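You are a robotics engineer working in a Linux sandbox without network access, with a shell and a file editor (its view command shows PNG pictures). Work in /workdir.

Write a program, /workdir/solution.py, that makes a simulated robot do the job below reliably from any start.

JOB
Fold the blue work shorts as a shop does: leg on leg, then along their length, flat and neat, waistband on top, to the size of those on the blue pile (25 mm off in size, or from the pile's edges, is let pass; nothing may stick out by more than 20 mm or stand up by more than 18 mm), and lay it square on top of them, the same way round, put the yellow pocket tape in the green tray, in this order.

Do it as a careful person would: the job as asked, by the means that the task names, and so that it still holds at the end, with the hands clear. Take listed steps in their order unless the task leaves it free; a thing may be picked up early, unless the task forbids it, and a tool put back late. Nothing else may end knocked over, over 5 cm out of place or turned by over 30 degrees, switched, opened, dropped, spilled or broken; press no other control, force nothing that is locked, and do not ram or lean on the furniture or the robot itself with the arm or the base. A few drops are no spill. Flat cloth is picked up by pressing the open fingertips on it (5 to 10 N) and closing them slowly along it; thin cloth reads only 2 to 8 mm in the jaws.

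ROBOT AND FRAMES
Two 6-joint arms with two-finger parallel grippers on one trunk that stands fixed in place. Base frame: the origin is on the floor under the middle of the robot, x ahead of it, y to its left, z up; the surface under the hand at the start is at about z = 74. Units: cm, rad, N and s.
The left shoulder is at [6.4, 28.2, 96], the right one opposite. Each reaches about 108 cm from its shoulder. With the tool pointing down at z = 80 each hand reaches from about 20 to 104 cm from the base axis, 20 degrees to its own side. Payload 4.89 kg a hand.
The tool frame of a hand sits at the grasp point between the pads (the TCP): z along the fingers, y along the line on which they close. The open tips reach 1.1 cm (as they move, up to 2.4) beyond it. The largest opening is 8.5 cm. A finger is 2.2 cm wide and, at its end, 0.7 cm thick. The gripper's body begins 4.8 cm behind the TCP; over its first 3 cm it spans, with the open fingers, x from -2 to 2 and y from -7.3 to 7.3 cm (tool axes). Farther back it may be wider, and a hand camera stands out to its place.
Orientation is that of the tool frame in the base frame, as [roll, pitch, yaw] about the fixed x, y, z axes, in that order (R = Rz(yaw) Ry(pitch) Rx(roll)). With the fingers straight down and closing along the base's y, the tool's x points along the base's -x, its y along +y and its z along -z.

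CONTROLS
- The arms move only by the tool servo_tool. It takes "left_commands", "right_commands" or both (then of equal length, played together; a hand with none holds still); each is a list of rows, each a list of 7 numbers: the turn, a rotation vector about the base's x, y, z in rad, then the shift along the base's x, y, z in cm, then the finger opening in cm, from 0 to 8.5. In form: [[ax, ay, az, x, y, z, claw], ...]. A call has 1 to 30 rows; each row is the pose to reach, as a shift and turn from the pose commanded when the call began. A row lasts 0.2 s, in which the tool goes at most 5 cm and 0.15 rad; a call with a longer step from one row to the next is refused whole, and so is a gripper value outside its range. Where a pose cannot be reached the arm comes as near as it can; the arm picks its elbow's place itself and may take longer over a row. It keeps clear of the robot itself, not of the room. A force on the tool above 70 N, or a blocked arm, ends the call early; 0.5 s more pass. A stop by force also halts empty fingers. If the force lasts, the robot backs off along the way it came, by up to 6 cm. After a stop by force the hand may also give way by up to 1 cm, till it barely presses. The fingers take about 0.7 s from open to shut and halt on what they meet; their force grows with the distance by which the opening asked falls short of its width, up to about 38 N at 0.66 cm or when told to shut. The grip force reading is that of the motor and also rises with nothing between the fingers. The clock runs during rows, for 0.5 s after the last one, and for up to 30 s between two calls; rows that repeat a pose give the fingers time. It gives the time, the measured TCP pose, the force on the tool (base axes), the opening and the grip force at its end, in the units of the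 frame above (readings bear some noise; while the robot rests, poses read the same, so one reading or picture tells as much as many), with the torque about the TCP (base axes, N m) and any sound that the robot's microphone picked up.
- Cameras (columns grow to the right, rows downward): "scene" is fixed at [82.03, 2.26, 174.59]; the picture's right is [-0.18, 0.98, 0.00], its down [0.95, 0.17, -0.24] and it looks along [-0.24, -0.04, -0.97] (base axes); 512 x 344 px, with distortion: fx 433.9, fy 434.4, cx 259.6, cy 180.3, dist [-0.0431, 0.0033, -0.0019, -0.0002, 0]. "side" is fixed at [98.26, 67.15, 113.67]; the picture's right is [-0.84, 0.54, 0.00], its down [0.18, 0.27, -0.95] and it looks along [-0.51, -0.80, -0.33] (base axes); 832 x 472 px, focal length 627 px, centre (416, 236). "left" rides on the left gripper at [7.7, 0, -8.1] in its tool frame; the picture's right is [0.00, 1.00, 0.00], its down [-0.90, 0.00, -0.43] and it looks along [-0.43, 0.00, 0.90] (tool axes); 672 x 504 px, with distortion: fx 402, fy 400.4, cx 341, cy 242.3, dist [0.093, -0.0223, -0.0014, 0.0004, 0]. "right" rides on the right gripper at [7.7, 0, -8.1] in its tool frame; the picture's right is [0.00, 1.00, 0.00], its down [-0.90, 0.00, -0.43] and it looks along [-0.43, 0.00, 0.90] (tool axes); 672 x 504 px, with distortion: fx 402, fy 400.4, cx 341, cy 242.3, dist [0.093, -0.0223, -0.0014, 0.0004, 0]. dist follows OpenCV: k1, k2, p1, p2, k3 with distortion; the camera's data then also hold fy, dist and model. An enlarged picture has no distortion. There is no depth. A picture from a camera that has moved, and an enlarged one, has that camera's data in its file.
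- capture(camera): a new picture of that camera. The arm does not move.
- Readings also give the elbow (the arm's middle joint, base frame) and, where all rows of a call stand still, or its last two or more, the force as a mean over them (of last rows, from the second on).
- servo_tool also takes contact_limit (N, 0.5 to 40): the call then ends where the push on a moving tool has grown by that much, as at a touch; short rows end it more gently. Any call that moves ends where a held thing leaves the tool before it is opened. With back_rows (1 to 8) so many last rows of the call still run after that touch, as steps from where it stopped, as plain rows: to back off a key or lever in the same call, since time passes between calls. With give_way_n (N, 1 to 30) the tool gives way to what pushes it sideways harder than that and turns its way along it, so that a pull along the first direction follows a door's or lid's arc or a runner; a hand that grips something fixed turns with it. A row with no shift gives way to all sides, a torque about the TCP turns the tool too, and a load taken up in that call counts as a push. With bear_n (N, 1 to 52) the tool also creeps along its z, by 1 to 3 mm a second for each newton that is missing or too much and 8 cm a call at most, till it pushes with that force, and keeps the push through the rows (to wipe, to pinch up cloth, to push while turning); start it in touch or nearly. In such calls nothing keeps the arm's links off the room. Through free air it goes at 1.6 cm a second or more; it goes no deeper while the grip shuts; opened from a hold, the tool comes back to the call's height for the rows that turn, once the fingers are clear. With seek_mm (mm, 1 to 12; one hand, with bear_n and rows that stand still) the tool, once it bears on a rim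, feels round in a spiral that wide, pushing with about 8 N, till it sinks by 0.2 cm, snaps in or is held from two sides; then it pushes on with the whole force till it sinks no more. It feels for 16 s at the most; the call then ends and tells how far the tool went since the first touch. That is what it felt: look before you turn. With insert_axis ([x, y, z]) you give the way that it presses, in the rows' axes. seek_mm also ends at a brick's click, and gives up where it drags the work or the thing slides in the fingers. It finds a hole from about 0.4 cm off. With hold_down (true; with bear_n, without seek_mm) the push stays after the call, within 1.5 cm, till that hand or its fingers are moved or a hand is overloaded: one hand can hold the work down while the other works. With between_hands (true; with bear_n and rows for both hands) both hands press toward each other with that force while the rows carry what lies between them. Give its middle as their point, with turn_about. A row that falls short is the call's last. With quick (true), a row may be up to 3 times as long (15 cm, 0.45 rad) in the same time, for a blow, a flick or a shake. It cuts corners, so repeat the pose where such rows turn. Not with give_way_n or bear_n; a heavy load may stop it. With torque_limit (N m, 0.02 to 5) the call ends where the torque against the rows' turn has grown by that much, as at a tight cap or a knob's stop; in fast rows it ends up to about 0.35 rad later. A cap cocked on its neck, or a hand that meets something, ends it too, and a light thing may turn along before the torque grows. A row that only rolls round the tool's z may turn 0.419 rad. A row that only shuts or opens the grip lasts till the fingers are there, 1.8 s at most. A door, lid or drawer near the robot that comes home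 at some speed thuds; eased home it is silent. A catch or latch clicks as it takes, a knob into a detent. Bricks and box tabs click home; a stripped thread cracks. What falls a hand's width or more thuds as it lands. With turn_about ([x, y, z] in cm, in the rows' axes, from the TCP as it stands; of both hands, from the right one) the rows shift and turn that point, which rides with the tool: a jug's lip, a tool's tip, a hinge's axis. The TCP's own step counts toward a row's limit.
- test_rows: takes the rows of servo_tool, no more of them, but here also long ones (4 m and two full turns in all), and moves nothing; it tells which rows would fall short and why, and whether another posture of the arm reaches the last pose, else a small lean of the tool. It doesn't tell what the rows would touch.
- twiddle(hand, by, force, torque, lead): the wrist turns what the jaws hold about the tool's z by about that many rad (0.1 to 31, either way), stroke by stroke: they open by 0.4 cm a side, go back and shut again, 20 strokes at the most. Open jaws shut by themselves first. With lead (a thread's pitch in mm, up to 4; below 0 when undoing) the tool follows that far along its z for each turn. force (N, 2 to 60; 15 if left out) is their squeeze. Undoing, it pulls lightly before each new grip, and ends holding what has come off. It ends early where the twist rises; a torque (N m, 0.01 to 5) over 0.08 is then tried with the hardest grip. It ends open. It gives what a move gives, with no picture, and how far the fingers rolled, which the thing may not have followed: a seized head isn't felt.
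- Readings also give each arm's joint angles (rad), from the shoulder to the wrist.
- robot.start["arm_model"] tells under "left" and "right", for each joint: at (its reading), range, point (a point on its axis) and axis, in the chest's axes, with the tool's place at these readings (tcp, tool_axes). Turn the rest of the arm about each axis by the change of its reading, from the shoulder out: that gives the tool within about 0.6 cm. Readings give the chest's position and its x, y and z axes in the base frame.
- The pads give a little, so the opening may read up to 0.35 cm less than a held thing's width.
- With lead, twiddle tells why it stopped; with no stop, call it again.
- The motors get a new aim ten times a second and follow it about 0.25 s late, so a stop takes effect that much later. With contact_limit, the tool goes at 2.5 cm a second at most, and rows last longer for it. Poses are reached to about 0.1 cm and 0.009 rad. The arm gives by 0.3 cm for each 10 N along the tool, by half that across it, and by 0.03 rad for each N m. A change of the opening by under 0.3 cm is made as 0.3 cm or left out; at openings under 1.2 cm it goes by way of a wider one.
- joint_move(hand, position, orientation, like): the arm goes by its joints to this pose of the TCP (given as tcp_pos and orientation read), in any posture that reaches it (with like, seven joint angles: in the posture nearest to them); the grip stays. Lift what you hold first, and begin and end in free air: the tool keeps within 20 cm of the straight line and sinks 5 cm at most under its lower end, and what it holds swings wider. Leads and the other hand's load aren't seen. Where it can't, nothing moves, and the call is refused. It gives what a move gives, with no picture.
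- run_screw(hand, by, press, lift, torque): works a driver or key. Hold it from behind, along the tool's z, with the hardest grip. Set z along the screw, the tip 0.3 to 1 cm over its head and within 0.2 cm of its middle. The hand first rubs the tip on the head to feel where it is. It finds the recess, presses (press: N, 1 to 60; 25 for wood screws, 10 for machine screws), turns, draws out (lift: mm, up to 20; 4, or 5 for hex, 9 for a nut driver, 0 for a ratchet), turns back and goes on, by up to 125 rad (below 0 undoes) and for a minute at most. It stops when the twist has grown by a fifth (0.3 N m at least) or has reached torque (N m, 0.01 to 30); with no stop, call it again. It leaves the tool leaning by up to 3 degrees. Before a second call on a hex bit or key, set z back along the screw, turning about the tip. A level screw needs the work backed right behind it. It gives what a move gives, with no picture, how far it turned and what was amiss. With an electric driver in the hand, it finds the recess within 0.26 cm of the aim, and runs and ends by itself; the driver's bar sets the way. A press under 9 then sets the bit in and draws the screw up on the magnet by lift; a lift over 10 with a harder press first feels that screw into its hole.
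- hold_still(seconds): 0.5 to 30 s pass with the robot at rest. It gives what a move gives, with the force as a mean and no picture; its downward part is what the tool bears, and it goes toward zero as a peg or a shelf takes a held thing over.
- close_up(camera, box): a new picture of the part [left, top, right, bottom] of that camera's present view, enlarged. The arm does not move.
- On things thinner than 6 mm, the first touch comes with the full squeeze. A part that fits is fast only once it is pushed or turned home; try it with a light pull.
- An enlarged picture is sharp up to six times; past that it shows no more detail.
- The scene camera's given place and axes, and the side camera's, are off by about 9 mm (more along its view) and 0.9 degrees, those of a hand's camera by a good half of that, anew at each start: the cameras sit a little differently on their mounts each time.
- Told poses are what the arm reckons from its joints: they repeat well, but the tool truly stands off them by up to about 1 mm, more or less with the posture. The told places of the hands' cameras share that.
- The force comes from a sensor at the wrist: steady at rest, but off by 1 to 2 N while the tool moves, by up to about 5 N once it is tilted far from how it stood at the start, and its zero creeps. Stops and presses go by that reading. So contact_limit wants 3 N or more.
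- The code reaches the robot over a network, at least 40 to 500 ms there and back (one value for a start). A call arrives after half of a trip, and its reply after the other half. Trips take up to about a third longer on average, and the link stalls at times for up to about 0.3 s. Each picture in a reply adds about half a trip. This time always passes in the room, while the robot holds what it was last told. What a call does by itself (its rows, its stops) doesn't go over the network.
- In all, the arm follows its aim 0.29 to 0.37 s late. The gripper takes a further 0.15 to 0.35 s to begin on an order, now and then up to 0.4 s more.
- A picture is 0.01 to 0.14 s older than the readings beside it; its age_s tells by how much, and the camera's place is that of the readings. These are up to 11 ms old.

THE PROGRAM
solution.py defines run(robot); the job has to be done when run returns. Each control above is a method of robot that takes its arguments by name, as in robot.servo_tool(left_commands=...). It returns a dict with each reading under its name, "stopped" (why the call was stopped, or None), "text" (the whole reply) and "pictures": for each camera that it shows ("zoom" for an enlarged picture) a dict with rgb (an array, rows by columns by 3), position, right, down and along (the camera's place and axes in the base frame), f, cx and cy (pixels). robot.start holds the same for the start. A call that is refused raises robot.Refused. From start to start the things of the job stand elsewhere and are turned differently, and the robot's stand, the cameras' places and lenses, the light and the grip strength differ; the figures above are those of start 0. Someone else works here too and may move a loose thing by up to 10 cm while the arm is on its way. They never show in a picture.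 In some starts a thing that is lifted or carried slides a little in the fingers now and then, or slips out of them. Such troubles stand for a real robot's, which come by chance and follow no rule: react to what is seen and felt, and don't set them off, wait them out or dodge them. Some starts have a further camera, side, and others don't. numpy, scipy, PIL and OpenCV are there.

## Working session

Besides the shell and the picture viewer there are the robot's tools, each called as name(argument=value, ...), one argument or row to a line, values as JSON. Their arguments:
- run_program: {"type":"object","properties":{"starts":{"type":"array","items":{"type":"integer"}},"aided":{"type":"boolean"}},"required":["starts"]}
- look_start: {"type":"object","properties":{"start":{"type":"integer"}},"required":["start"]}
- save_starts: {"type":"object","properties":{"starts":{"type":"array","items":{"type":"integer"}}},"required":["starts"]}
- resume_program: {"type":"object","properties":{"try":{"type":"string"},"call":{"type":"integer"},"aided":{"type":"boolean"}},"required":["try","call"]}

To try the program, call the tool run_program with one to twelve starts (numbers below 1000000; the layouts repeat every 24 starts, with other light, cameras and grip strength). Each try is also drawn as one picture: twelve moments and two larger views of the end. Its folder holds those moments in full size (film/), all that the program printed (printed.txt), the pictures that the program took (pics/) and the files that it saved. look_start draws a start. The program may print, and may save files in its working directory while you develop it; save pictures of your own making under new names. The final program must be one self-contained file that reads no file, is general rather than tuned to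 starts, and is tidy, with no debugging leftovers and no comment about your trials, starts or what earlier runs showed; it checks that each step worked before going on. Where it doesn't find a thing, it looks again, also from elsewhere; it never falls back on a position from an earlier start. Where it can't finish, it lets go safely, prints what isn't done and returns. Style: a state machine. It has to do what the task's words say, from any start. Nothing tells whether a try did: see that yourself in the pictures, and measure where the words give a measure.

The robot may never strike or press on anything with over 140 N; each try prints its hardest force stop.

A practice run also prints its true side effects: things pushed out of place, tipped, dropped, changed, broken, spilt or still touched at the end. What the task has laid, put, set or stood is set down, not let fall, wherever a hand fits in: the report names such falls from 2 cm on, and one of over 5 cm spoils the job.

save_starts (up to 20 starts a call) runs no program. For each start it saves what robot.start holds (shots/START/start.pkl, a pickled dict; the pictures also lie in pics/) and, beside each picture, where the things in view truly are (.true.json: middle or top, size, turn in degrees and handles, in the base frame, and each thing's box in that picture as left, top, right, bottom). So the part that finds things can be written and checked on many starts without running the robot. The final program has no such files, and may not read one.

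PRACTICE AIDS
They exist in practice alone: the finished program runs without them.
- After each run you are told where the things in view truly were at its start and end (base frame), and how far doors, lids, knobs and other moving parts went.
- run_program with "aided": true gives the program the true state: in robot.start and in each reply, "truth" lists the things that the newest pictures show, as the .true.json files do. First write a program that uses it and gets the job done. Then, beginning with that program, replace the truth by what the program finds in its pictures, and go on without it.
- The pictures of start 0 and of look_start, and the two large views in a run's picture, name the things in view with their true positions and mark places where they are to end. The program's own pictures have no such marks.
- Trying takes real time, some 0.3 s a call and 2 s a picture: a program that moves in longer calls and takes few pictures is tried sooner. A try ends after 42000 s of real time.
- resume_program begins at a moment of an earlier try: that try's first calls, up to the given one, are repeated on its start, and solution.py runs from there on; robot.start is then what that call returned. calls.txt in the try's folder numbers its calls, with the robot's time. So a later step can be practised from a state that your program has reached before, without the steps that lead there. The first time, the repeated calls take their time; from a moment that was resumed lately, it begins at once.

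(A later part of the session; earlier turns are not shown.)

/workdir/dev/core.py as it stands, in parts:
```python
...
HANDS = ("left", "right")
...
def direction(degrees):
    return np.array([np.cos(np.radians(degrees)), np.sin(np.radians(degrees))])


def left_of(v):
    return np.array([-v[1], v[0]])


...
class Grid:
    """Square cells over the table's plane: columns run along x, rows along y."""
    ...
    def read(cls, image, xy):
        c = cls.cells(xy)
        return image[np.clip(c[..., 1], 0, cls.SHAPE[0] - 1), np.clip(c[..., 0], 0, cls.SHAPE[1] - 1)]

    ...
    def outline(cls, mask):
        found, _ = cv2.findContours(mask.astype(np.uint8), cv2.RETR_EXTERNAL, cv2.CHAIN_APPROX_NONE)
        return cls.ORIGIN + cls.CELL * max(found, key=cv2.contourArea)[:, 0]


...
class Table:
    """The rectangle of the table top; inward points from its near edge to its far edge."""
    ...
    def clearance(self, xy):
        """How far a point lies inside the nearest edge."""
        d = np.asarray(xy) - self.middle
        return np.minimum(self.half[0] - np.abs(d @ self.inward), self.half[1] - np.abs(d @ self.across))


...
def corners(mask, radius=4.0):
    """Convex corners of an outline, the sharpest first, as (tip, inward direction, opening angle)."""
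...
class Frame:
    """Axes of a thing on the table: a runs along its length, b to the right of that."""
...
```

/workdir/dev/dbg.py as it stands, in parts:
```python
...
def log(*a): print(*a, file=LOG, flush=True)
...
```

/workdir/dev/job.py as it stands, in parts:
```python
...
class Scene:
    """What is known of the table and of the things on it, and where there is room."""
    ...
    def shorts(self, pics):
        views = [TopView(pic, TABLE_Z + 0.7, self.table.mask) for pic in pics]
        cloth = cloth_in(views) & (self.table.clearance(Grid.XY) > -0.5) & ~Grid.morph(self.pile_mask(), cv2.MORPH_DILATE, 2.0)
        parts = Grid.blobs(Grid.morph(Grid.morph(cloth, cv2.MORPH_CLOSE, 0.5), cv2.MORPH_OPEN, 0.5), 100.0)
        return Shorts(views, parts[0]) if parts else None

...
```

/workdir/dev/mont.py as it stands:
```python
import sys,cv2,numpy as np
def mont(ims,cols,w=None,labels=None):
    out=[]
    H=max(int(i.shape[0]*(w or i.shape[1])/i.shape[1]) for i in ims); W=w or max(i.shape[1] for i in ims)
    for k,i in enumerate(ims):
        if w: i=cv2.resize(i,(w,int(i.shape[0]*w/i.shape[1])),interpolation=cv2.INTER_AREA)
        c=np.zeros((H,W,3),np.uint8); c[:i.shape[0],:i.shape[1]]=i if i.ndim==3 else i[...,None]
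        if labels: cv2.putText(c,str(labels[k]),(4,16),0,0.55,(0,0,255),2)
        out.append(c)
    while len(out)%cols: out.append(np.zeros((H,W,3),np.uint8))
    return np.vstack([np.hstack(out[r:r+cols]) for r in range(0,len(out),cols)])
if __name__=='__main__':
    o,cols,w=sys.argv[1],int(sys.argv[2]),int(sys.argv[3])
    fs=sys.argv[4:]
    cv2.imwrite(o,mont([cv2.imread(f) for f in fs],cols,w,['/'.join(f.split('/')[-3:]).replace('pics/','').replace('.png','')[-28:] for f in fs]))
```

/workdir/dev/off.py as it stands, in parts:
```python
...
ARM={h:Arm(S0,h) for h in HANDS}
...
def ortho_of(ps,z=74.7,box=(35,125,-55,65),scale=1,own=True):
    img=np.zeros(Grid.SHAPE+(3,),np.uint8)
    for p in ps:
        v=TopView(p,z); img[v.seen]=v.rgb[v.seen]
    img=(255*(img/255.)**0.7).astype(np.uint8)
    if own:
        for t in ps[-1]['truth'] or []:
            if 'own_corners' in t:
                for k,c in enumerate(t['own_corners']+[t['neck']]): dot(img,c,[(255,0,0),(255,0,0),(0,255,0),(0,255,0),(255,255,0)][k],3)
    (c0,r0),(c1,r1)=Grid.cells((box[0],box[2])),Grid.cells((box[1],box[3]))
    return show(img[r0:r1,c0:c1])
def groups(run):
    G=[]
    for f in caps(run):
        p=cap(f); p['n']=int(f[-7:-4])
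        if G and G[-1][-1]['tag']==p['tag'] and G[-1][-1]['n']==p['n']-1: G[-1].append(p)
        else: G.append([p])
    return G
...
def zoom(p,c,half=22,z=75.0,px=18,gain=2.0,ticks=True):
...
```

View /tmp/a.png

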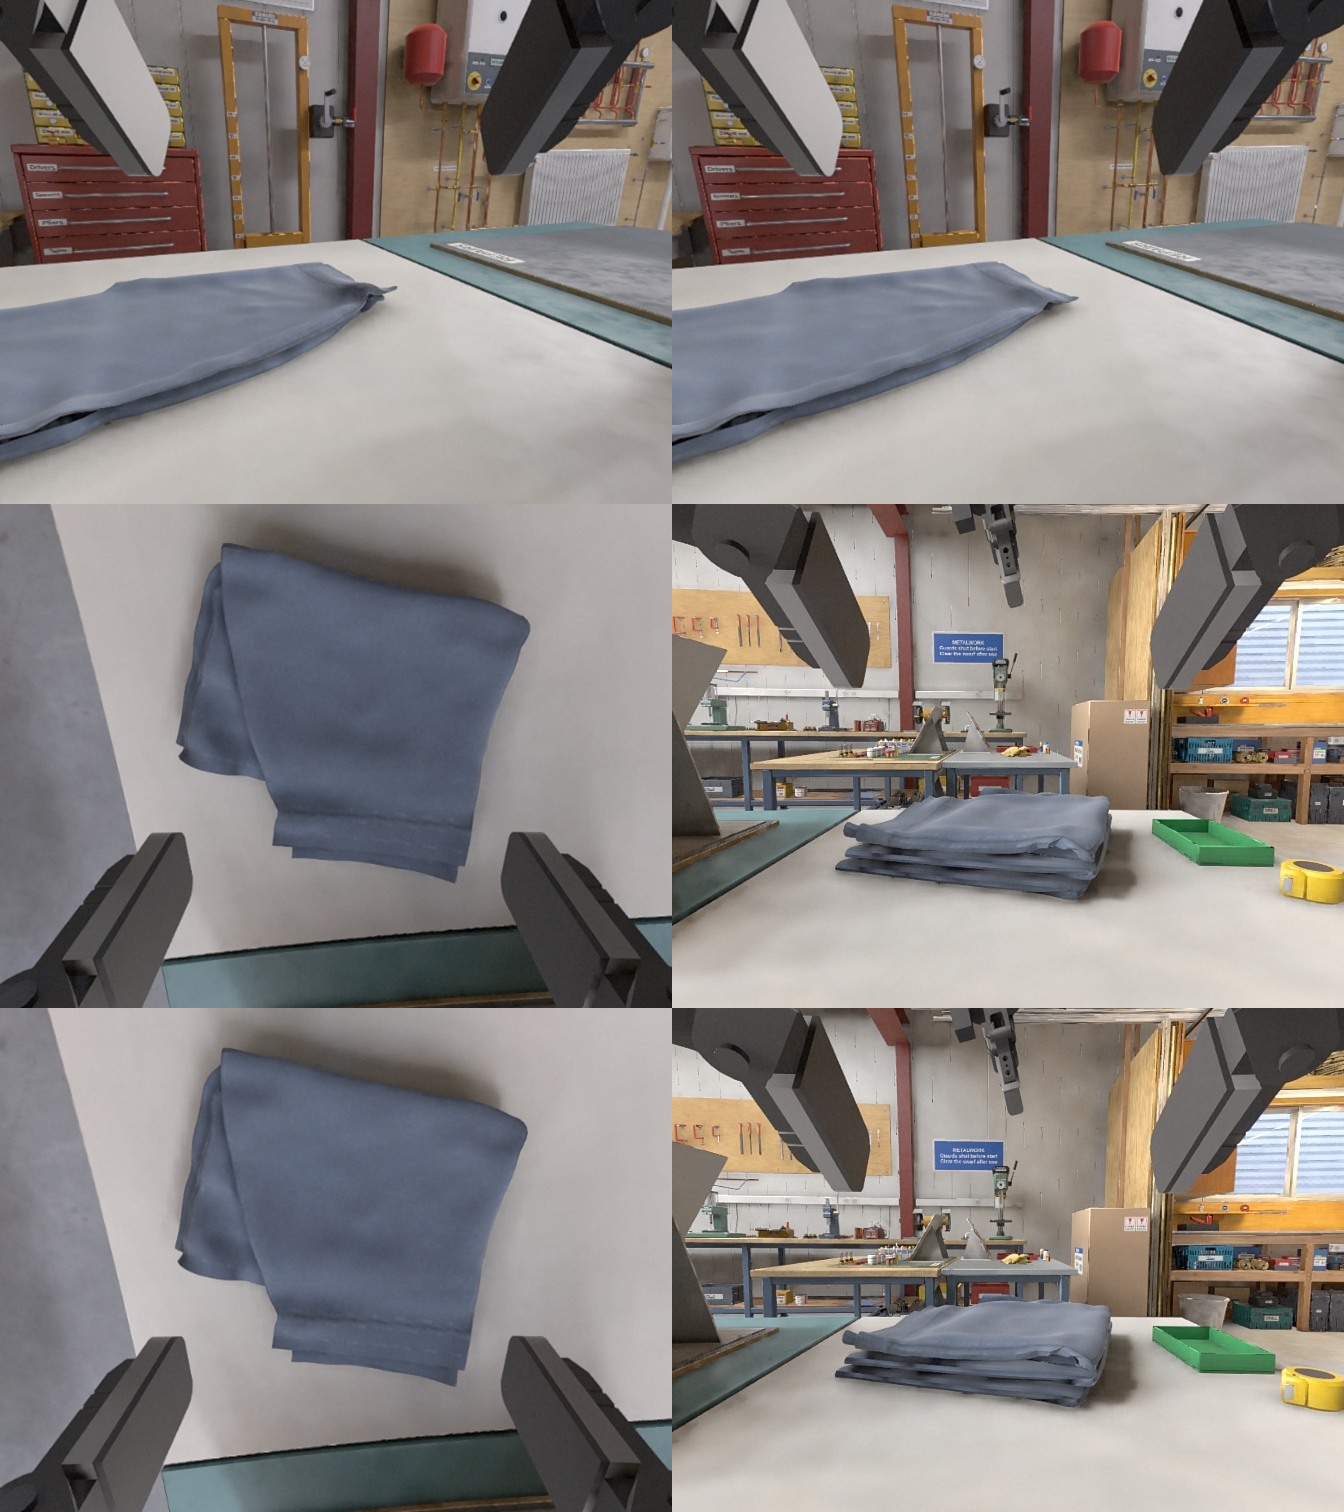

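```bash
cd /workdir/dev; cat r11.py; for r in 25 29 34 36 43 47; do echo == $r; sed -n '/== LIFT_HEAP/,/== REGRIP\|== LEG_ON\|== OPEN/p' ../runs/011_start$r/log.txt | grep -A1 -E "rows 12|^area" | grep -vE "^--" | cut -c1-170 | head -7; done; python3 r11.py 011_start25,011_start29,011_start34,011_start36,011_start43,011_start47 TAKE_TAIL
```

```text
from off import *
import sys
def sheet(run,tags,out,cols=4,half=(34,48),px=5,c=(80,5)):
    ims=[]
    for g in groups(run):
        if g[0]['tag'] in tags:
            ps=[p for p in g if p['camera'] in HANDS]
            if not ps: continue
            if g[0]['tag']=='CHECK_LEGS': ps=ps[:1]
            im=zoom(ps,c,half,74.7,px,2.5)
            cv2.putText(im,'%s %s #%d'%(run[4:],g[0]['tag'],g[0]['n']),(30,im.shape[0]-8),0,0.5,(0,255,255),1); ims.append(im)
    return ims
if __name__=='__main__':
    ims=[]
    for r in sys.argv[1].split(','): ims+=sheet(r,sys.argv[2].split(','),None)
    cv2.imwrite('/tmp/a.png',mont(ims,4,480))
== 25
  #25 rows 12 wall 443 t 45.2  L [64.   2.4 76.8] F[ 1.  -0.3  7.4] o0.63
       own [[78.7, 7.4, 74.1], [80.6, -10.3, 74.1], [76.2, 0.7, 76.1], [79.0, 1.8, 76.8]] neck [80.2, 7.1, 76.5] top 81.9 open 0.2
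  #31 rows 12 wall 1075 t 67.5  R [68.   0.6 76.8] F[-1.2 -1.1  8.2] o0.59
       own [[72.3, 40.1, 84.1], [62.0, 4.0, 74.2], [71.0, 8.5, 74.1], [77.0, 14.3, 74.1]] neck [80.7, 6.4, 74.4] top 100.7 open 0.3
area 1706.9375 waist None
== REGRIP
== 29
  #25 rows 12 wall 253 t 35.7  L [75.1  7.6 76.8] F[ 0.6 -0.3  7.5] o0.65
       own [[90.6, 13.0, 74.1], [92.5, -4.6, 74.1], [87.9, 6.3, 76.1], [90.8, 7.5, 76.8]] neck [92.0, 12.7, 76.5] top 81.9 open 0.2
  #31 rows 12 wall 849 t 57.2  R [77.5 10.8 76.7] F[0.  1.  6.5] o0.76
       own [[81.1, 49.8, 83.2], [68.6, 17.1, 74.2], [77.8, 19.0, 74.2], [87.0, 24.9, 74.2]] neck [88.2, 14.9, 74.5] top 100.5 open 0.29
area 1479.125 waist None
== REGRIP
== 34
  #25 rows 12 wall 294 t 36.1  L [68.5  2.3 77. ] F[-2.1 -1.6  7.2] o0.60
       own [[83.5, 7.2, 74.1], [84.9, -10.5, 74.1], [80.7, 0.6, 76.1], [83.5, 1.7, 76.8]] neck [84.9, 6.8, 76.5] top 81.9 open 0.2
  #31 rows 12 wall 829 t 54.4  R [71.2  2.  77.2] F[0.4 1.5 7.7] o0.75
       own [[74.8, 40.1, 84.0], [65.9, 5.0, 74.2], [74.6, 9.1, 74.1], [80.0, 14.5, 74.1]] neck [84.0, 6.5, 74.3] top 100.5 open 0.29
area 1450.125 waist None
== REGRIP
== 36
  #25 rows 12 wall 430 t 41.1  L [65.1  7.8 76.8] F[-0.2 -0.9  6.8] o0.74
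       own [[79.7, 13.7, 74.1], [82.9, -3.8, 74.1], [77.6, 6.8, 76.1], [80.3, 8.1, 76.8]] neck [81.2, 13.4, 76.5] top 81.9 open 0.2
  #31 rows 12 wall 921 t 58.5  R [66.5  7.8 77.2] F[ 0.7 -0.6  7.5] o0.62
       own [[69.6, 45.4, 84.3], [61.2, 11.0, 74.2], [70.3, 15.2, 74.1], [74.8, 20.6, 74.1]] neck [79.0, 12.5, 74.3] top 100.6 open 0.29
area 1426.3125 waist None
== REGRIP
== 43
  #25 rows 12 wall 282 t 39.5  L [62.6 11.1 76.9] F[-0.4 -2.   7.3] o0.73
       own [[78.1, 15.4, 74.1], [78.8, -2.3, 74.1], [75.1, 8.9, 76.1], [78.0, 9.9, 76.8]] neck [79.5, 15.0, 76.5] top 81.9 open 0.2
  #31 rows 12 wall 801 t 57.8  R [67.7  7.1 77. ] F[0.1 1.  7. ] o0.53
       own [[67.1, 46.0, 83.6], [59.7, 13.8, 74.2], [69.5, 15.3, 74.1], [73.7, 19.6, 74.1]] neck [77.8, 11.9, 74.4] top 100.5 open 0.29
area 1528.4375 waist Waist(seam=(array([77.8, 11.2]), array([56.4, 18.5])), grips=[(array([85.8, 24.2]), array([ 0.9, -0.5])), (array([73.5,  3.4]), array([ 0.9, -0.4]))]
== LEG_ON_LEG
== 47
  #25 rows 12 wall 263 t 43.2  L [78.4  3.5 77. ] F[0.  0.1 7.4] o0.64
       own [[94.2, 3.9, 74.1], [90.5, -13.5, 74.1], [89.7, -1.7, 76.1], [92.7, -1.5, 76.8]] neck [95.5, 3.1, 76.5] top 81.9 open 0.2
  #31 rows 12 wall 992 t 66.7  R [74.8  4.1 76.8] F[-1.2 -0.6  6.6] o0.64
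       own [[75.5, 41.1, 84.0], [70.5, 6.8, 74.2], [78.1, 12.3, 74.1], [81.5, 18.5, 74.1]] neck [87.3, 9.4, 74.3] top 100.4 open 0.29
area 798.5625 waist None
== LIFT_HEAP
  #42 rows 12 wall 1677 t 94.0  L [88.  40.4 76.8] F[ 0.7 -0.8  7.5] o0.79
```

View /tmp/a.png

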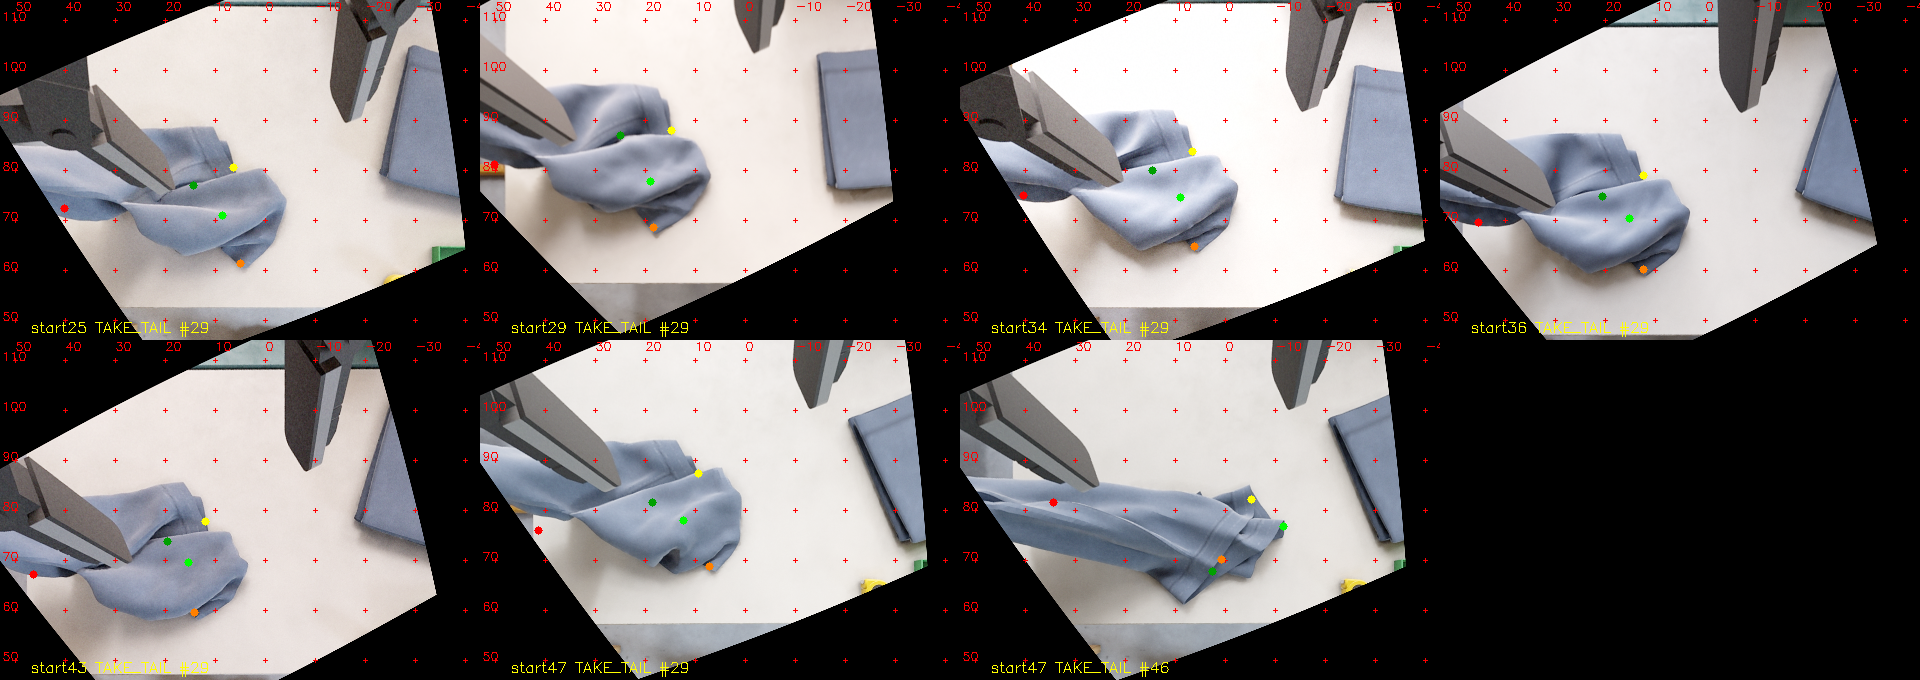

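```bash
cd /workdir/dev; cat > r12.py <<'E'
from off import *
import importlib.util
exec(open('/workdir/dev/job.py').read())
import ast
def scene_of(run):
    L=[l for l in open(f'/workdir/runs/{run}/log.txt') if l.startswith('mount')][-1]
    v=[float(x) for x in re.findall(r'-?\d+\.?\d*(?:e-?\d+)?',L[L.index('pile'):])]
    sc=Scene(ARM); sc.pile,sc.tray,sc.tape=Frame(v[0:2],v[2]),Frame(v[3:5],v[5]),Frame(v[6:8],0)
    t=sc.table=Table.__new__(Table); t.middle,t.yaw,t.half=np.array(v[8:10]),v[10],np.array(v[11:13]); t.inward=direction(t.yaw); t.across=left_of(t.inward); t.mask=t.clearance(Grid.XY)>0
    return sc
if __name__=='__main__':
  ims=[]
  for r in sys.argv[1].split(','):
    sc=scene_of(r)
    for g in groups(r):
        if g[0]['tag']!='TAKE_TAIL': continue
        sh=sc.shorts(g[:1]); c=(76,12); im=zoom(g[:1],c,(22,26),74.7,9,2.5)
        px=lambda p:(int((c[1]+26-p[1])*9),int((c[0]+22-p[0])*9))
        for tip,way,ang in corners(sh.mask,3.0): cv2.circle(im,px(tip),7,(255,0,255),1); cv2.putText(im,'%d'%ang,px(tip-3*way),0,0.5,(255,0,255),1)
        cv2.polylines(im,[np.array([px(p) for p in Grid.outline(sh.mask)])],True,(0,255,0),1)
        cv2.putText(im,r,(30,im.shape[0]-8),0,0.5,(0,255,255),1); ims.append(im)
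  cv2.imwrite('/tmp/a.png',mont(ims,4,468))
E
python3 r12.py 011_start25,011_start29,011_start34,011_start36,011_start43,011_start47; cp /tmp/a.png /tmp/b.png; python3 - <<'E'
from off import *
ims=[]
for r in ('007_start12','007_start13','007_start15','007_start16','007_start19','007_start3','009_start12','009_start13','009_start15','009_start17','009_start21','009_start3'):
    G=groups(r); print(r,[(g[0]['tag'],g[0]['n'],g[0]['camera']) for g in G][:7])
E
```

```text
007_start12 [('survey', 2, 'left'), ('survey', 5, 'left'), ('tape', 8, 'left'), ('heap', 14, 'left'), ('tail', 19, 'right'), ('stretch2', 24, 'scene')]
007_start13 [('survey', 2, 'left'), ('survey', 5, 'left'), ('tape', 8, 'left'), ('heap', 13, 'left'), ('tail', 18, 'right'), ('stretch2', 23, 'side'), ('lay2', 25, 'left')]
007_start15 [('survey', 2, 'left'), ('survey', 5, 'left'), ('tape', 8, 'left'), ('heap', 13, 'left'), ('tail', 18, 'right'), ('stretch2', 23, 'side'), ('lay2', 25, 'left')]
007_start16 [('survey', 2, 'left'), ('survey', 5, 'left'), ('tape', 8, 'left'), ('heap', 14, 'left'), ('tail', 19, 'right'), ('stretch2', 24, 'side'), ('lay2', 26, 'left')]
007_start19 [('survey', 2, 'left'), ('survey', 5, 'left'), ('tape', 8, 'left'), ('heap', 14, 'left'), ('tail', 19, 'right'), ('stretch2', 24, 'side'), ('lay2', 26, 'left')]
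007_start3 [('survey', 2, 'left'), ('survey', 5, 'left'), ('tape', 8, 'left'), ('heap', 14, 'left'), ('tail', 19, 'right'), ('stretch2', 24, 'side'), ('lay2', 26, 'left')]
009_start12 [('survey', 2, 'left'), ('survey', 5, 'left'), ('tape', 8, 'left'), ('heap', 14, 'left'), ('tail', 19, 'right'), ('lay2', 24, 'left'), ('stretchW', 29, 'side')]
009_start13 [('survey', 2, 'left'), ('survey', 5, 'left'), ('tape', 8, 'left'), ('heap', 13, 'left'), ('tail', 18, 'right'), ('lay2', 23, 'left'), ('stretchW', 28, 'side')]
009_start15 [('survey', 2, 'left'), ('survey', 5, 'left'), ('tape', 8, 'left'), ('heap', 13, 'left'), ('tail', 18, 'right'), ('lay2', 23, 'left'), ('stretchW', 28, 'side')]
009_start17 [('survey', 2, 'left'), ('survey', 5, 'left'), ('tape', 8, 'left'), ('heap', 13, 'left'), ('tail', 18, 'right'), ('lay2', 23, 'left'), ('stretchW', 28, 'side')]
009_start21 [('survey', 2, 'left'), ('survey', 5, 'left'), ('tape', 8, 'left'), ('heap', 13, 'left'), ('tail', 18, 'right'), ('lay2', 23, 'left'), ('lay2', 29, 'left')]
009_start3 [('survey', 2, 'left'), ('survey', 5, 'left'), ('tape', 8, 'left'), ('heap', 14, 'left'), ('tail', 19, 'right'), ('lay2', 24, 'left'), ('lay2', 30, 'left')]
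```

View /tmp/b.png

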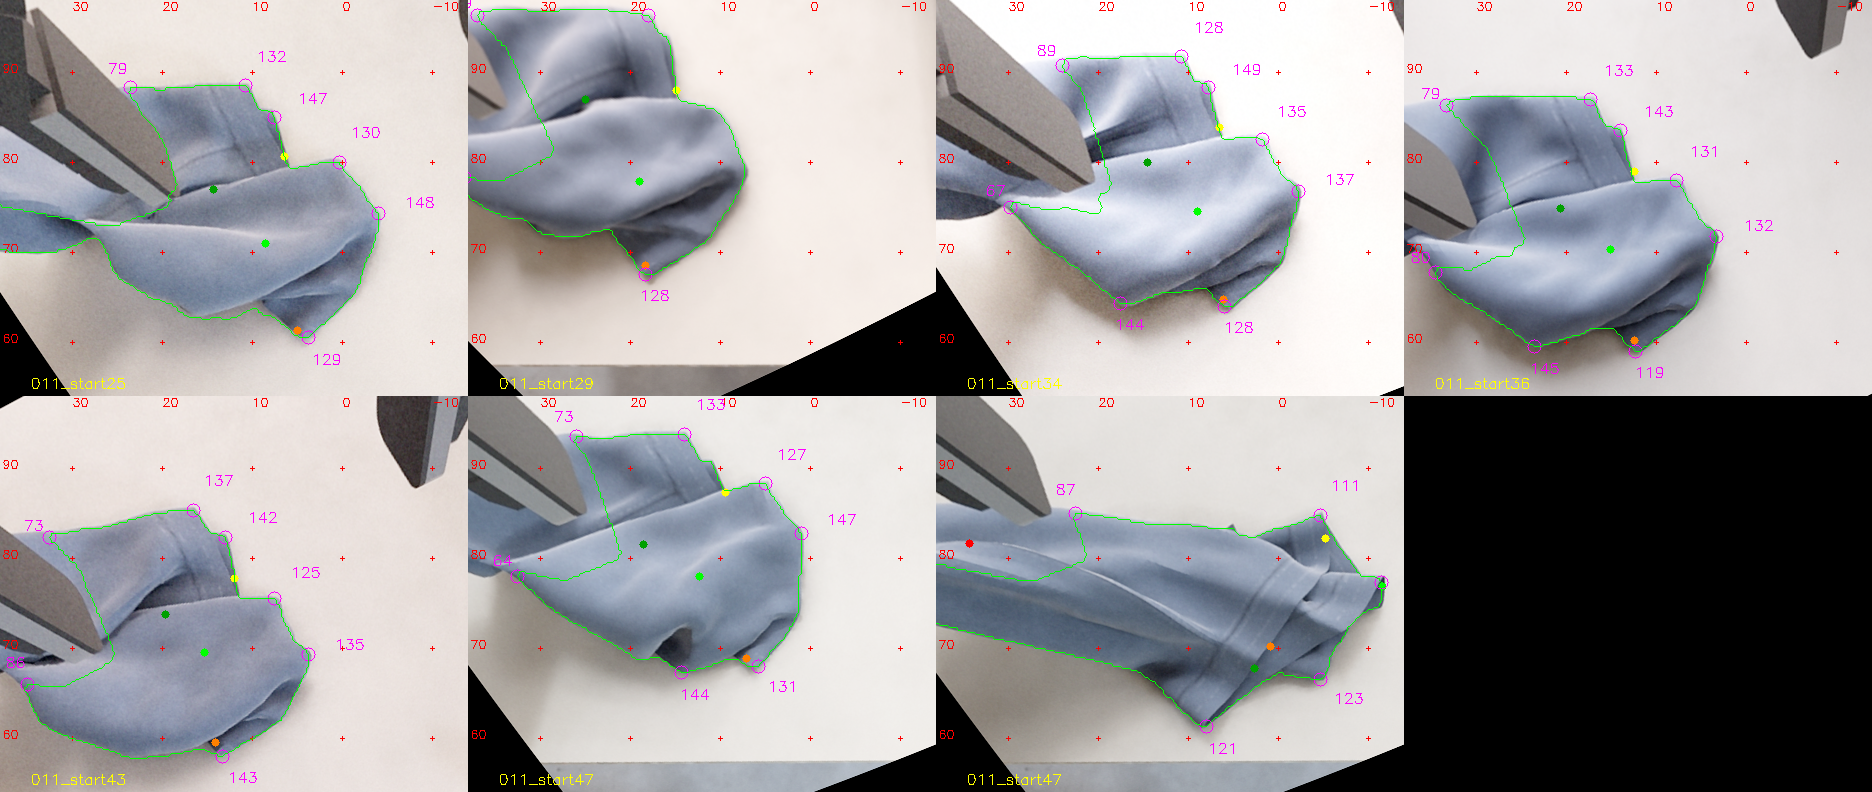

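```bash
cd /workdir/dev; python3 - <<'E'
from off import *
ims=[]
for r in ('007_start13','007_start15','007_start16','007_start19','009_start12','009_start13','009_start15','009_start17','009_start21','009_start3'):
    G=groups(r); g=[g for g in G if g[0]['tag']=='tail'][0]; l=[g for g in G if g[0]['tag']=='lay2'][0]
    t=[t for t in g[0]['truth'] if 'own_corners' in t][0]; c=(t['neck'][0]-4,t['neck'][1]+4)
    im=zoom(g[:1],c,(22,24),74.7,8,2.5); cv2.putText(im,r,(30,im.shape[0]-8),0,0.5,(0,255,255),1); ims.append(im)
    t=[t for t in l[0]['truth'] if 'own_corners' in t][0]
    ims.append(zoom([p for p in l if p['camera'] in HANDS],t['centre'][:2],(33,36),74.7,16/3,2.5)[:352,:384])
cv2.imwrite('/tmp/a.png',mont(ims,4,384))
E
cp /tmp/a.png /tmp/c.png; python3 r11.py 011_start25,011_start29,011_start34,011_start36,011_start43,011_start47 INSPECT; sed -n '/def tail/,/^    def [a-su-z]/p' skills.py | head -50
```

```text
(no output)
```

View /tmp/c.png

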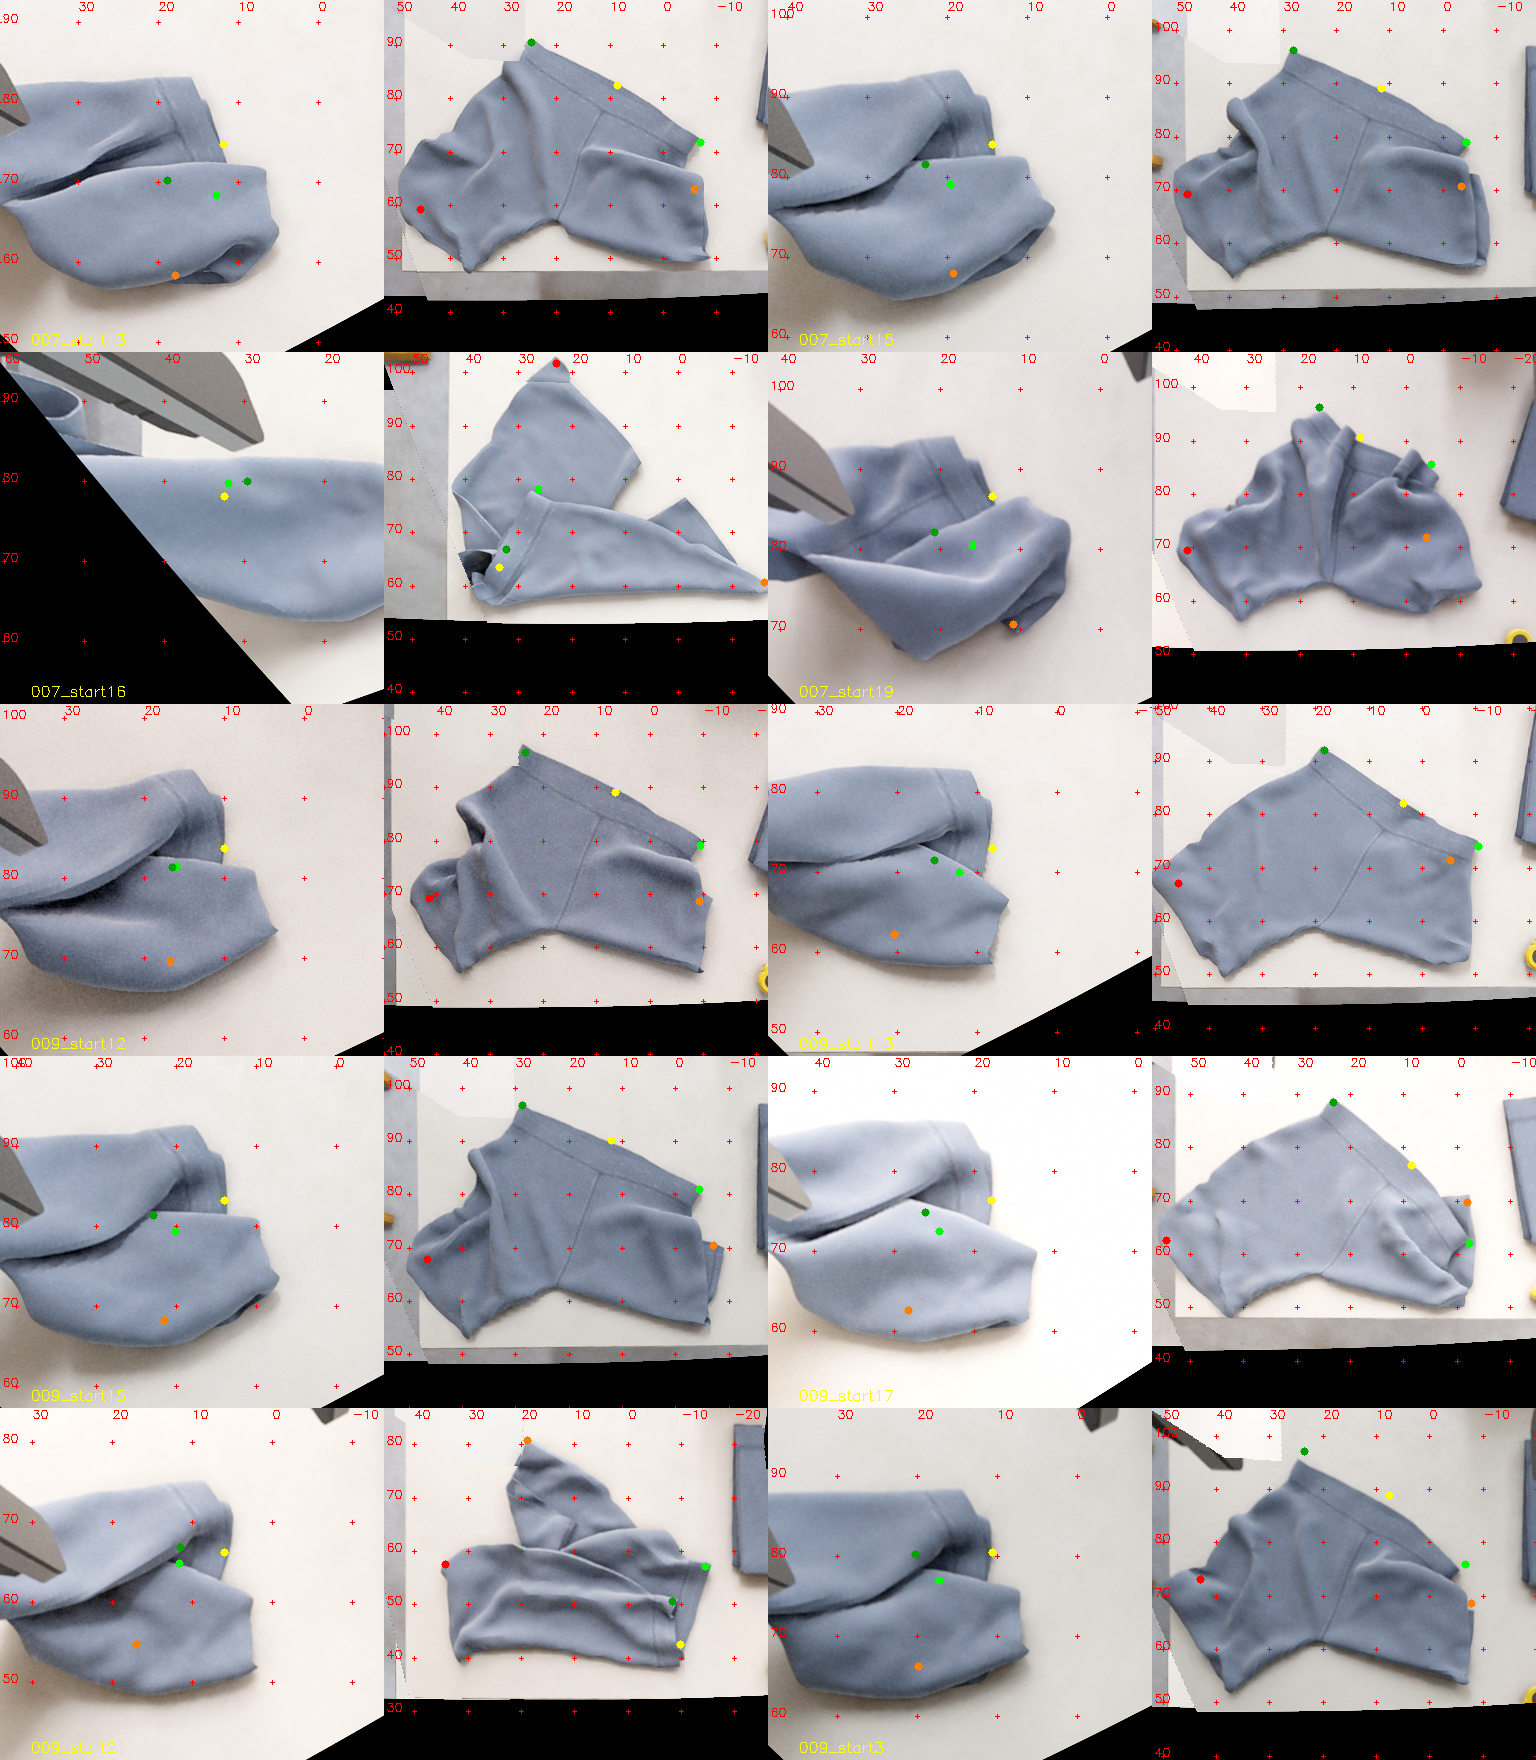

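```bash
cd /workdir/dev; grep -n "def " skills.py e6.py | head -70; grep -n -i "tail" e6.py skills.py | head; sed -n '/== heap/,/== lay2/p' ../runs/009_start13/log.txt | cut -c1-200; sed -n '/== LIFT_HEAP/,/== INSPECT/p' ../runs/011_start36/log.txt | cut -c1-200
```

```text
skills.py:17:    def __init__(self, robot):
skills.py:25:    def above(self, hand, pose, height):
skills.py:34:    def travel(self, goals, move=None):
skills.py:40:    def aside(self, hand):
skills.py:43:    def run_move(self, move, **options):
skills.py:50:    def look(self, goals, move=None):
skills.py:54:    def look_over(self, centre, move=None, distance=62.0):
skills.py:57:    def views(self, pics, height):
skills.py:60:    def find_shorts(self, pics):
skills.py:69:    def things(self, tape=True):
skills.py:75:    def survey_table(self):
skills.py:87:    def tape_pose(self, hand, xy, yaw, z):
skills.py:93:    def take_tape(self, hand, yaw):
skills.py:106:    def parking_place(self):
skills.py:118:    def carry_tape(self, hand, target, yaw):
skills.py:133:    def pinch_options(self, hand, xy, yaw, slack=0, height=0.0, opening=PINCH_OPENING, spread=(0,)):
skills.py:148:    def pinch_at(self, *where, **manner):
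skills.py:151:    def pinch_pair(self, places, yaw, **manner):
skills.py:160:    def pinch(self, pinches, move=None, lift=7.0, ease=0.0):
skills.py:172:    def note_twist(self, pinches):
skills.py:176:    def tips(self):
skills.py:179:    def span(self):
skills.py:182:    def holds(self, hand):
skills.py:185:    def check_holds(self):
skills.py:189:    def let_go(self, move, hands, opening=5.5):
skills.py:194:    def held_at(self, hand, tip, yaw, tilt=0.0, towards=None, lean=np.eye(3)):
skills.py:200:    def pair(self, tips, tilt=0.0, towards=None):
skills.py:215:    def lift(self, move, height, step=4.5):
skills.py:220:    def abreast(self, frame, ahead, span, height):
skills.py:223:    def carry(self, move, goals, step=5.0):
skills.py:239:    def drape_path(self, ends, drag, depth, run, tilt=0.0, towards=None, hover=2.0):
skills.py:249:    def longest_drape(self, ends, drag, depth, run, **manner):
skills.py:257:    def follow(self, move, path):
skills.py:262:    def best_frame(self, yaws, lies, sweeps, reaches, liking):
skills.py:281:    def plan_lay(self, span, width, depth):
skills.py:300:    def farthest(self, frame, span, height, most):
skills.py:303:    def tighten(self, most):
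skills.py:311:    def lay(self, frame, span, height):
e6.py:1:def run(robot):
== heap
  #12 rows 26 wall 53 t 17.9  L [ 72.    6.5 115.9] F[-0.5 -0.4  0.3] o8.52 R [ 44. -46. 116.] F[-0.5 -0.6  0.7] o8.52
       own [[81.6, 12.3, 74.1], [87.8, -4.2, 74.1], [80.5, 5.1, 76.1], [83.1, 7.0, 76.8]] neck [83.0, 12.3, 76.4] top 82.0 open 0.21
  #13 capture left heap
  #14 capture right heap
== pinch1
  #15 rows 19 wall 353 t 28.4  L [68.7  3.8 83.4] F[ 0.6  0.  -1.4] o0.60
       own [[79.9, 11.8, 74.1], [87.8, -4.2, 74.1], [80.1, 4.9, 76.4], [82.3, 6.7, 76.8]] neck [81.6, 12.1, 76.3] top 82.9 open 0.2
[65.8  3.5] [1.  0.1] ok True
lay2 [53. 16.] -0.24416285753250122
== tail
  #16 rows 30 wall 551 t 36.0  L [ 69.1  40.8 101. ] F[ 0.  -0.2 -1. ] o0.48 R [ 66.4   4.6 112.5] F[-0.5 -0.4 -0.1] o8.52
       own [[66.8, 45.2, 84.1], [62.3, 20.4, 74.1], [70.0, 12.3, 74.2], [71.6, 15.4, 74.8]] neck [73.1, 8.2, 74.4] top 100.7 open 0.28
  #17 rows 1 wall 600 t 37.8  L [ 69.  41. 101.] F[-0.2 -0.3 -0.5] o0.48 R [ 66.6   4.7 112.4] F[-0.6 -0.4  0.9] o8.52
       own [[66.8, 45.0, 84.0], [62.3, 20.4, 74.1], [70.0, 12.3, 74.2], [71.6, 15.4, 74.8]] neck [73.1, 8.2, 74.4] top 100.6 open 0.28
  #18 capture right tail
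== pinch2
  #19 rows 21 wall 793 t 44.8  R [65.5  9.5 83.3] F[-0.6  0.7 -0.4] o0.36
       own [[66.8, 45.2, 84.0], [62.3, 20.4, 74.1], [69.9, 12.2, 74.2], [71.3, 15.3, 74.7]] neck [73.0, 8.0, 74.4] top 100.6 open 0.27
[66.   6.5] [-0.1  1. ] ok True
time: 44.8
left_tcp_pos: [69.06, 41.01, 100.97]
left_orientation: [-3.14, 0.002, 3.136]
left_wrist_force: [0.3, 0.0, -0.9]
left_wrist_torque: [-0.05, 0.03, 0.01]
left_opening: 0.48
left_finger_force: 22.4
left_joint angles: [-0.199, 0.333, 0.0, 1.52, 1.855, 1.567, -0.204]
left_elbow: [19.79, 44.12, 136.22]
right_tcp_pos: [65.54, 9.5, 83.29]
right_orientation: [3.14, 0.0, -1.433]
right_wrist_force: [-0.6, 0.7, -0.4]
right_wrist_torque: [-0.05, -0.12, 0.0]
right_opening: 0.36
right_finger_force: 23.1
right_joint angles: [0.541, 0.853, 0.0, 1.148, 2.0, 1.569, -1.168]
right_elbow: [33.11, -24.89, 123.9]
right joints allow a turn about the tool's z of: [4.189, -1.745]
chest position: [0.03, 0.01, 96.02]
chest axes: [[1.0, 0.0, -0.0001], [0.0, 1.0, 0.0], [0.0001, 0.0, 1.0]]
== stretch2
  #20 rows 7 wall 837 t 46.9  L [ 74.9  34.  115.9] F[-0.8  0.5 -0.7] o0.48 R [ 74.8  -2.6 116. ] F[ 0.   0.1 -0.8] o0.36
       own [[77.4, 41.5, 100.3], [72.7, -6.5, 94.4], [77.9, -8.4, 93.0], [74.4, 19.4, 74.1]] neck [75.9, 4.1, 82.9] top 115.4 open 0.15
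  #21 rows 17 wall 885 t 49.5 stopped in row 5 (left hand): the force on the tool changed by as much L [ 75.   37.6 116. ] F[-0.6 -1.9  0.1] o0.48 R [ 74.8  -6.4 116. ] F[-0.6  2.6 -0.8] o0.36
       own [[77.6, 44.4, 100.0], [71.0, -5.2, 93.4], [76.6, -7.8, 92.2], [74.5, 18.7, 76.7]] neck [74.7, 6.0, 85.1] top 115.4 open 0.14
span 43.70411942431221
== lay2
== LIFT_HEAP
  #24 rows 8 wall 114 t 31.7  L [64.9  7.8 76.7] F[0.  0.4 0.8] o4.52
       own [[80.3, 13.6, 74.1], [82.9, -3.8, 74.1], [77.7, 6.8, 76.1], [80.6, 8.1, 76.8]] neck [81.6, 13.3, 76.4] top 82.0 open 0.21
  #25 rows 12 wall 430 t 41.1  L [65.1  7.8 76.8] F[-0.2 -0.9  6.8] o0.74
       own [[79.7, 13.7, 74.1], [82.9, -3.8, 74.1], [77.6, 6.8, 76.1], [80.3, 8.1, 76.8]] neck [81.2, 13.4, 76.5] top 81.9 open 0.2
  #26 rows 2 wall 480 t 42.8  L [64.9  7.8 80.3] F[ 0.2  0.4 -0.5] o0.47
       own [[78.9, 13.6, 74.1], [82.9, -3.8, 74.1], [77.3, 6.7, 76.1], [79.9, 8.1, 76.8]] neck [80.5, 13.5, 76.4] top 81.9 open 0.2
== TAKE_TAIL
  #27 rows 30 wall 647 t 49.6  L [ 69.  39. 101.] F[-0.8 -0.5 -0.8] o0.47 R [ 44. -46. 116.] F[-0.4 -0.3 -0.1] o8.50
       own [[70.0, 46.4, 84.8], [60.2, 12.4, 74.2], [70.3, 15.1, 74.1], [74.8, 20.6, 74.1]] neck [78.9, 12.4, 74.3] top 100.7 open 0.3
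  #28 rows 8 wall 705 t 52.1  L [ 69.  39. 101.] F[ 0.   0.3 -0.5] o0.47 R [ 65.8   2.4 111.8] F[-0.8 -0.2  0.4] o8.50
       own [[69.7, 45.3, 84.3], [60.2, 12.4, 74.2], [70.3, 15.1, 74.1], [74.8, 20.6, 74.1]] neck [78.9, 12.4, 74.4] top 100.6 open 0.3
  #29 capture right TAKE_TAIL
  #30 rows 7 wall 780 t 54.5  R [66.3  7.8 76.7] F[-0.8  0.   2.9] o4.52
       own [[69.5, 45.4, 84.3], [60.2, 12.4, 74.2], [70.3, 15.1, 74.1], [74.8, 20.6, 74.1]] neck [79.0, 12.5, 74.3] top 100.6 open 0.3
  #31 rows 12 wall 921 t 58.5  R [66.5  7.8 77.2] F[ 0.7 -0.6  7.5] o0.62
       own [[69.6, 45.4, 84.3], [61.2, 11.0, 74.2], [70.3, 15.2, 74.1], [74.8, 20.6, 74.1]] neck [79.0, 12.5, 74.3] top 100.6 open 0.29
  #32 rows 2 wall 965 t 59.6  R [66.1  7.8 80.3] F[-0.6  0.1 -0.2] o0.59
       own [[69.6, 45.4, 84.3], [61.4, 10.1, 74.2], [70.3, 15.2, 74.1], [74.8, 20.6, 74.1]] neck [79.0, 12.5, 74.3] top 100.6 open 0.29
== SPREAD
  #33 rows 7 wall 1049 t 62.1  L [ 76.   32.8 117.2] F[ 0.2 -1.1 -0.7] o0.47 R [ 76.   -4.8 117.2] F[ 0.9  2.5 -1. ] o0.59
       own [[76.1, 39.1, 102.1], [77.5, -4.4, 108.5], [75.0, -5.3, 85.5], [80.0, 24.7, 74.5]] neck [78.3, 8.2, 79.9] top 117.4 open 0.13
  #34 rows 17 wall 1127 t 64.5 stopped in row 5 (left hand): the force on the tool changed by as much as was asked; the commanded pose now li L [ 76.   36.  117.2] F[ 0.1 -3.9 -1.1] o0.47 R [ 76.   -7
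       own [[79.7, 43.3, 102.0], [77.5, -7.6, 108.1], [78.5, -0.3, 85.2], [75.0, 22.4, 79.4]] neck [79.0, 14.4, 84.1] top 117.2 open 0.15
  #35 rows 17 wall 1267 t 68.7  L [53.  35.3 77. ] F[ 0.9 -1.1  3.9] o0.47 R [53.1 -7.2 77.4] F[ 2.4  1.3 12.4] o0.51
       own [[63.8, 42.2, 74.1], [57.6, -7.5, 74.2], [72.2, -3.7, 74.5], [88.5, 17.3, 74.6]] neck [84.8, 10.5, 74.5] top 78.7 open 0.57
  #36 rows 9 wall 1378 t 72.2  L [53.  35.3 76.6] F[0.3 1.1 0.3] o5.58 R [53.1 -7.3 76.8] F[-0.5  0.4  0.6] o5.58
       own [[63.8, 42.2, 74.1], [58.2, -7.4, 74.3], [72.2, -3.7, 74.5], [88.6, 17.3, 74.4]] neck [84.8, 10.5, 74.5] top 78.6 open 0.58
  #37 rows 2 wall 1403 t 73.3  L [53.1 35.3 81.6] F[-0.5  0.3 -0.8] o5.58 R [53.1 -7.3 81.8] F[-0.3 -0.1  0.3] o5.58
       own [[63.8, 42.2, 74.1], [58.1, -7.4, 74.3], [72.2, -3.7, 74.4], [88.6, 17.3, 74.4]] neck [84.8, 10.5, 74.5] top 78.6 open 0.58
== INSPECT
```

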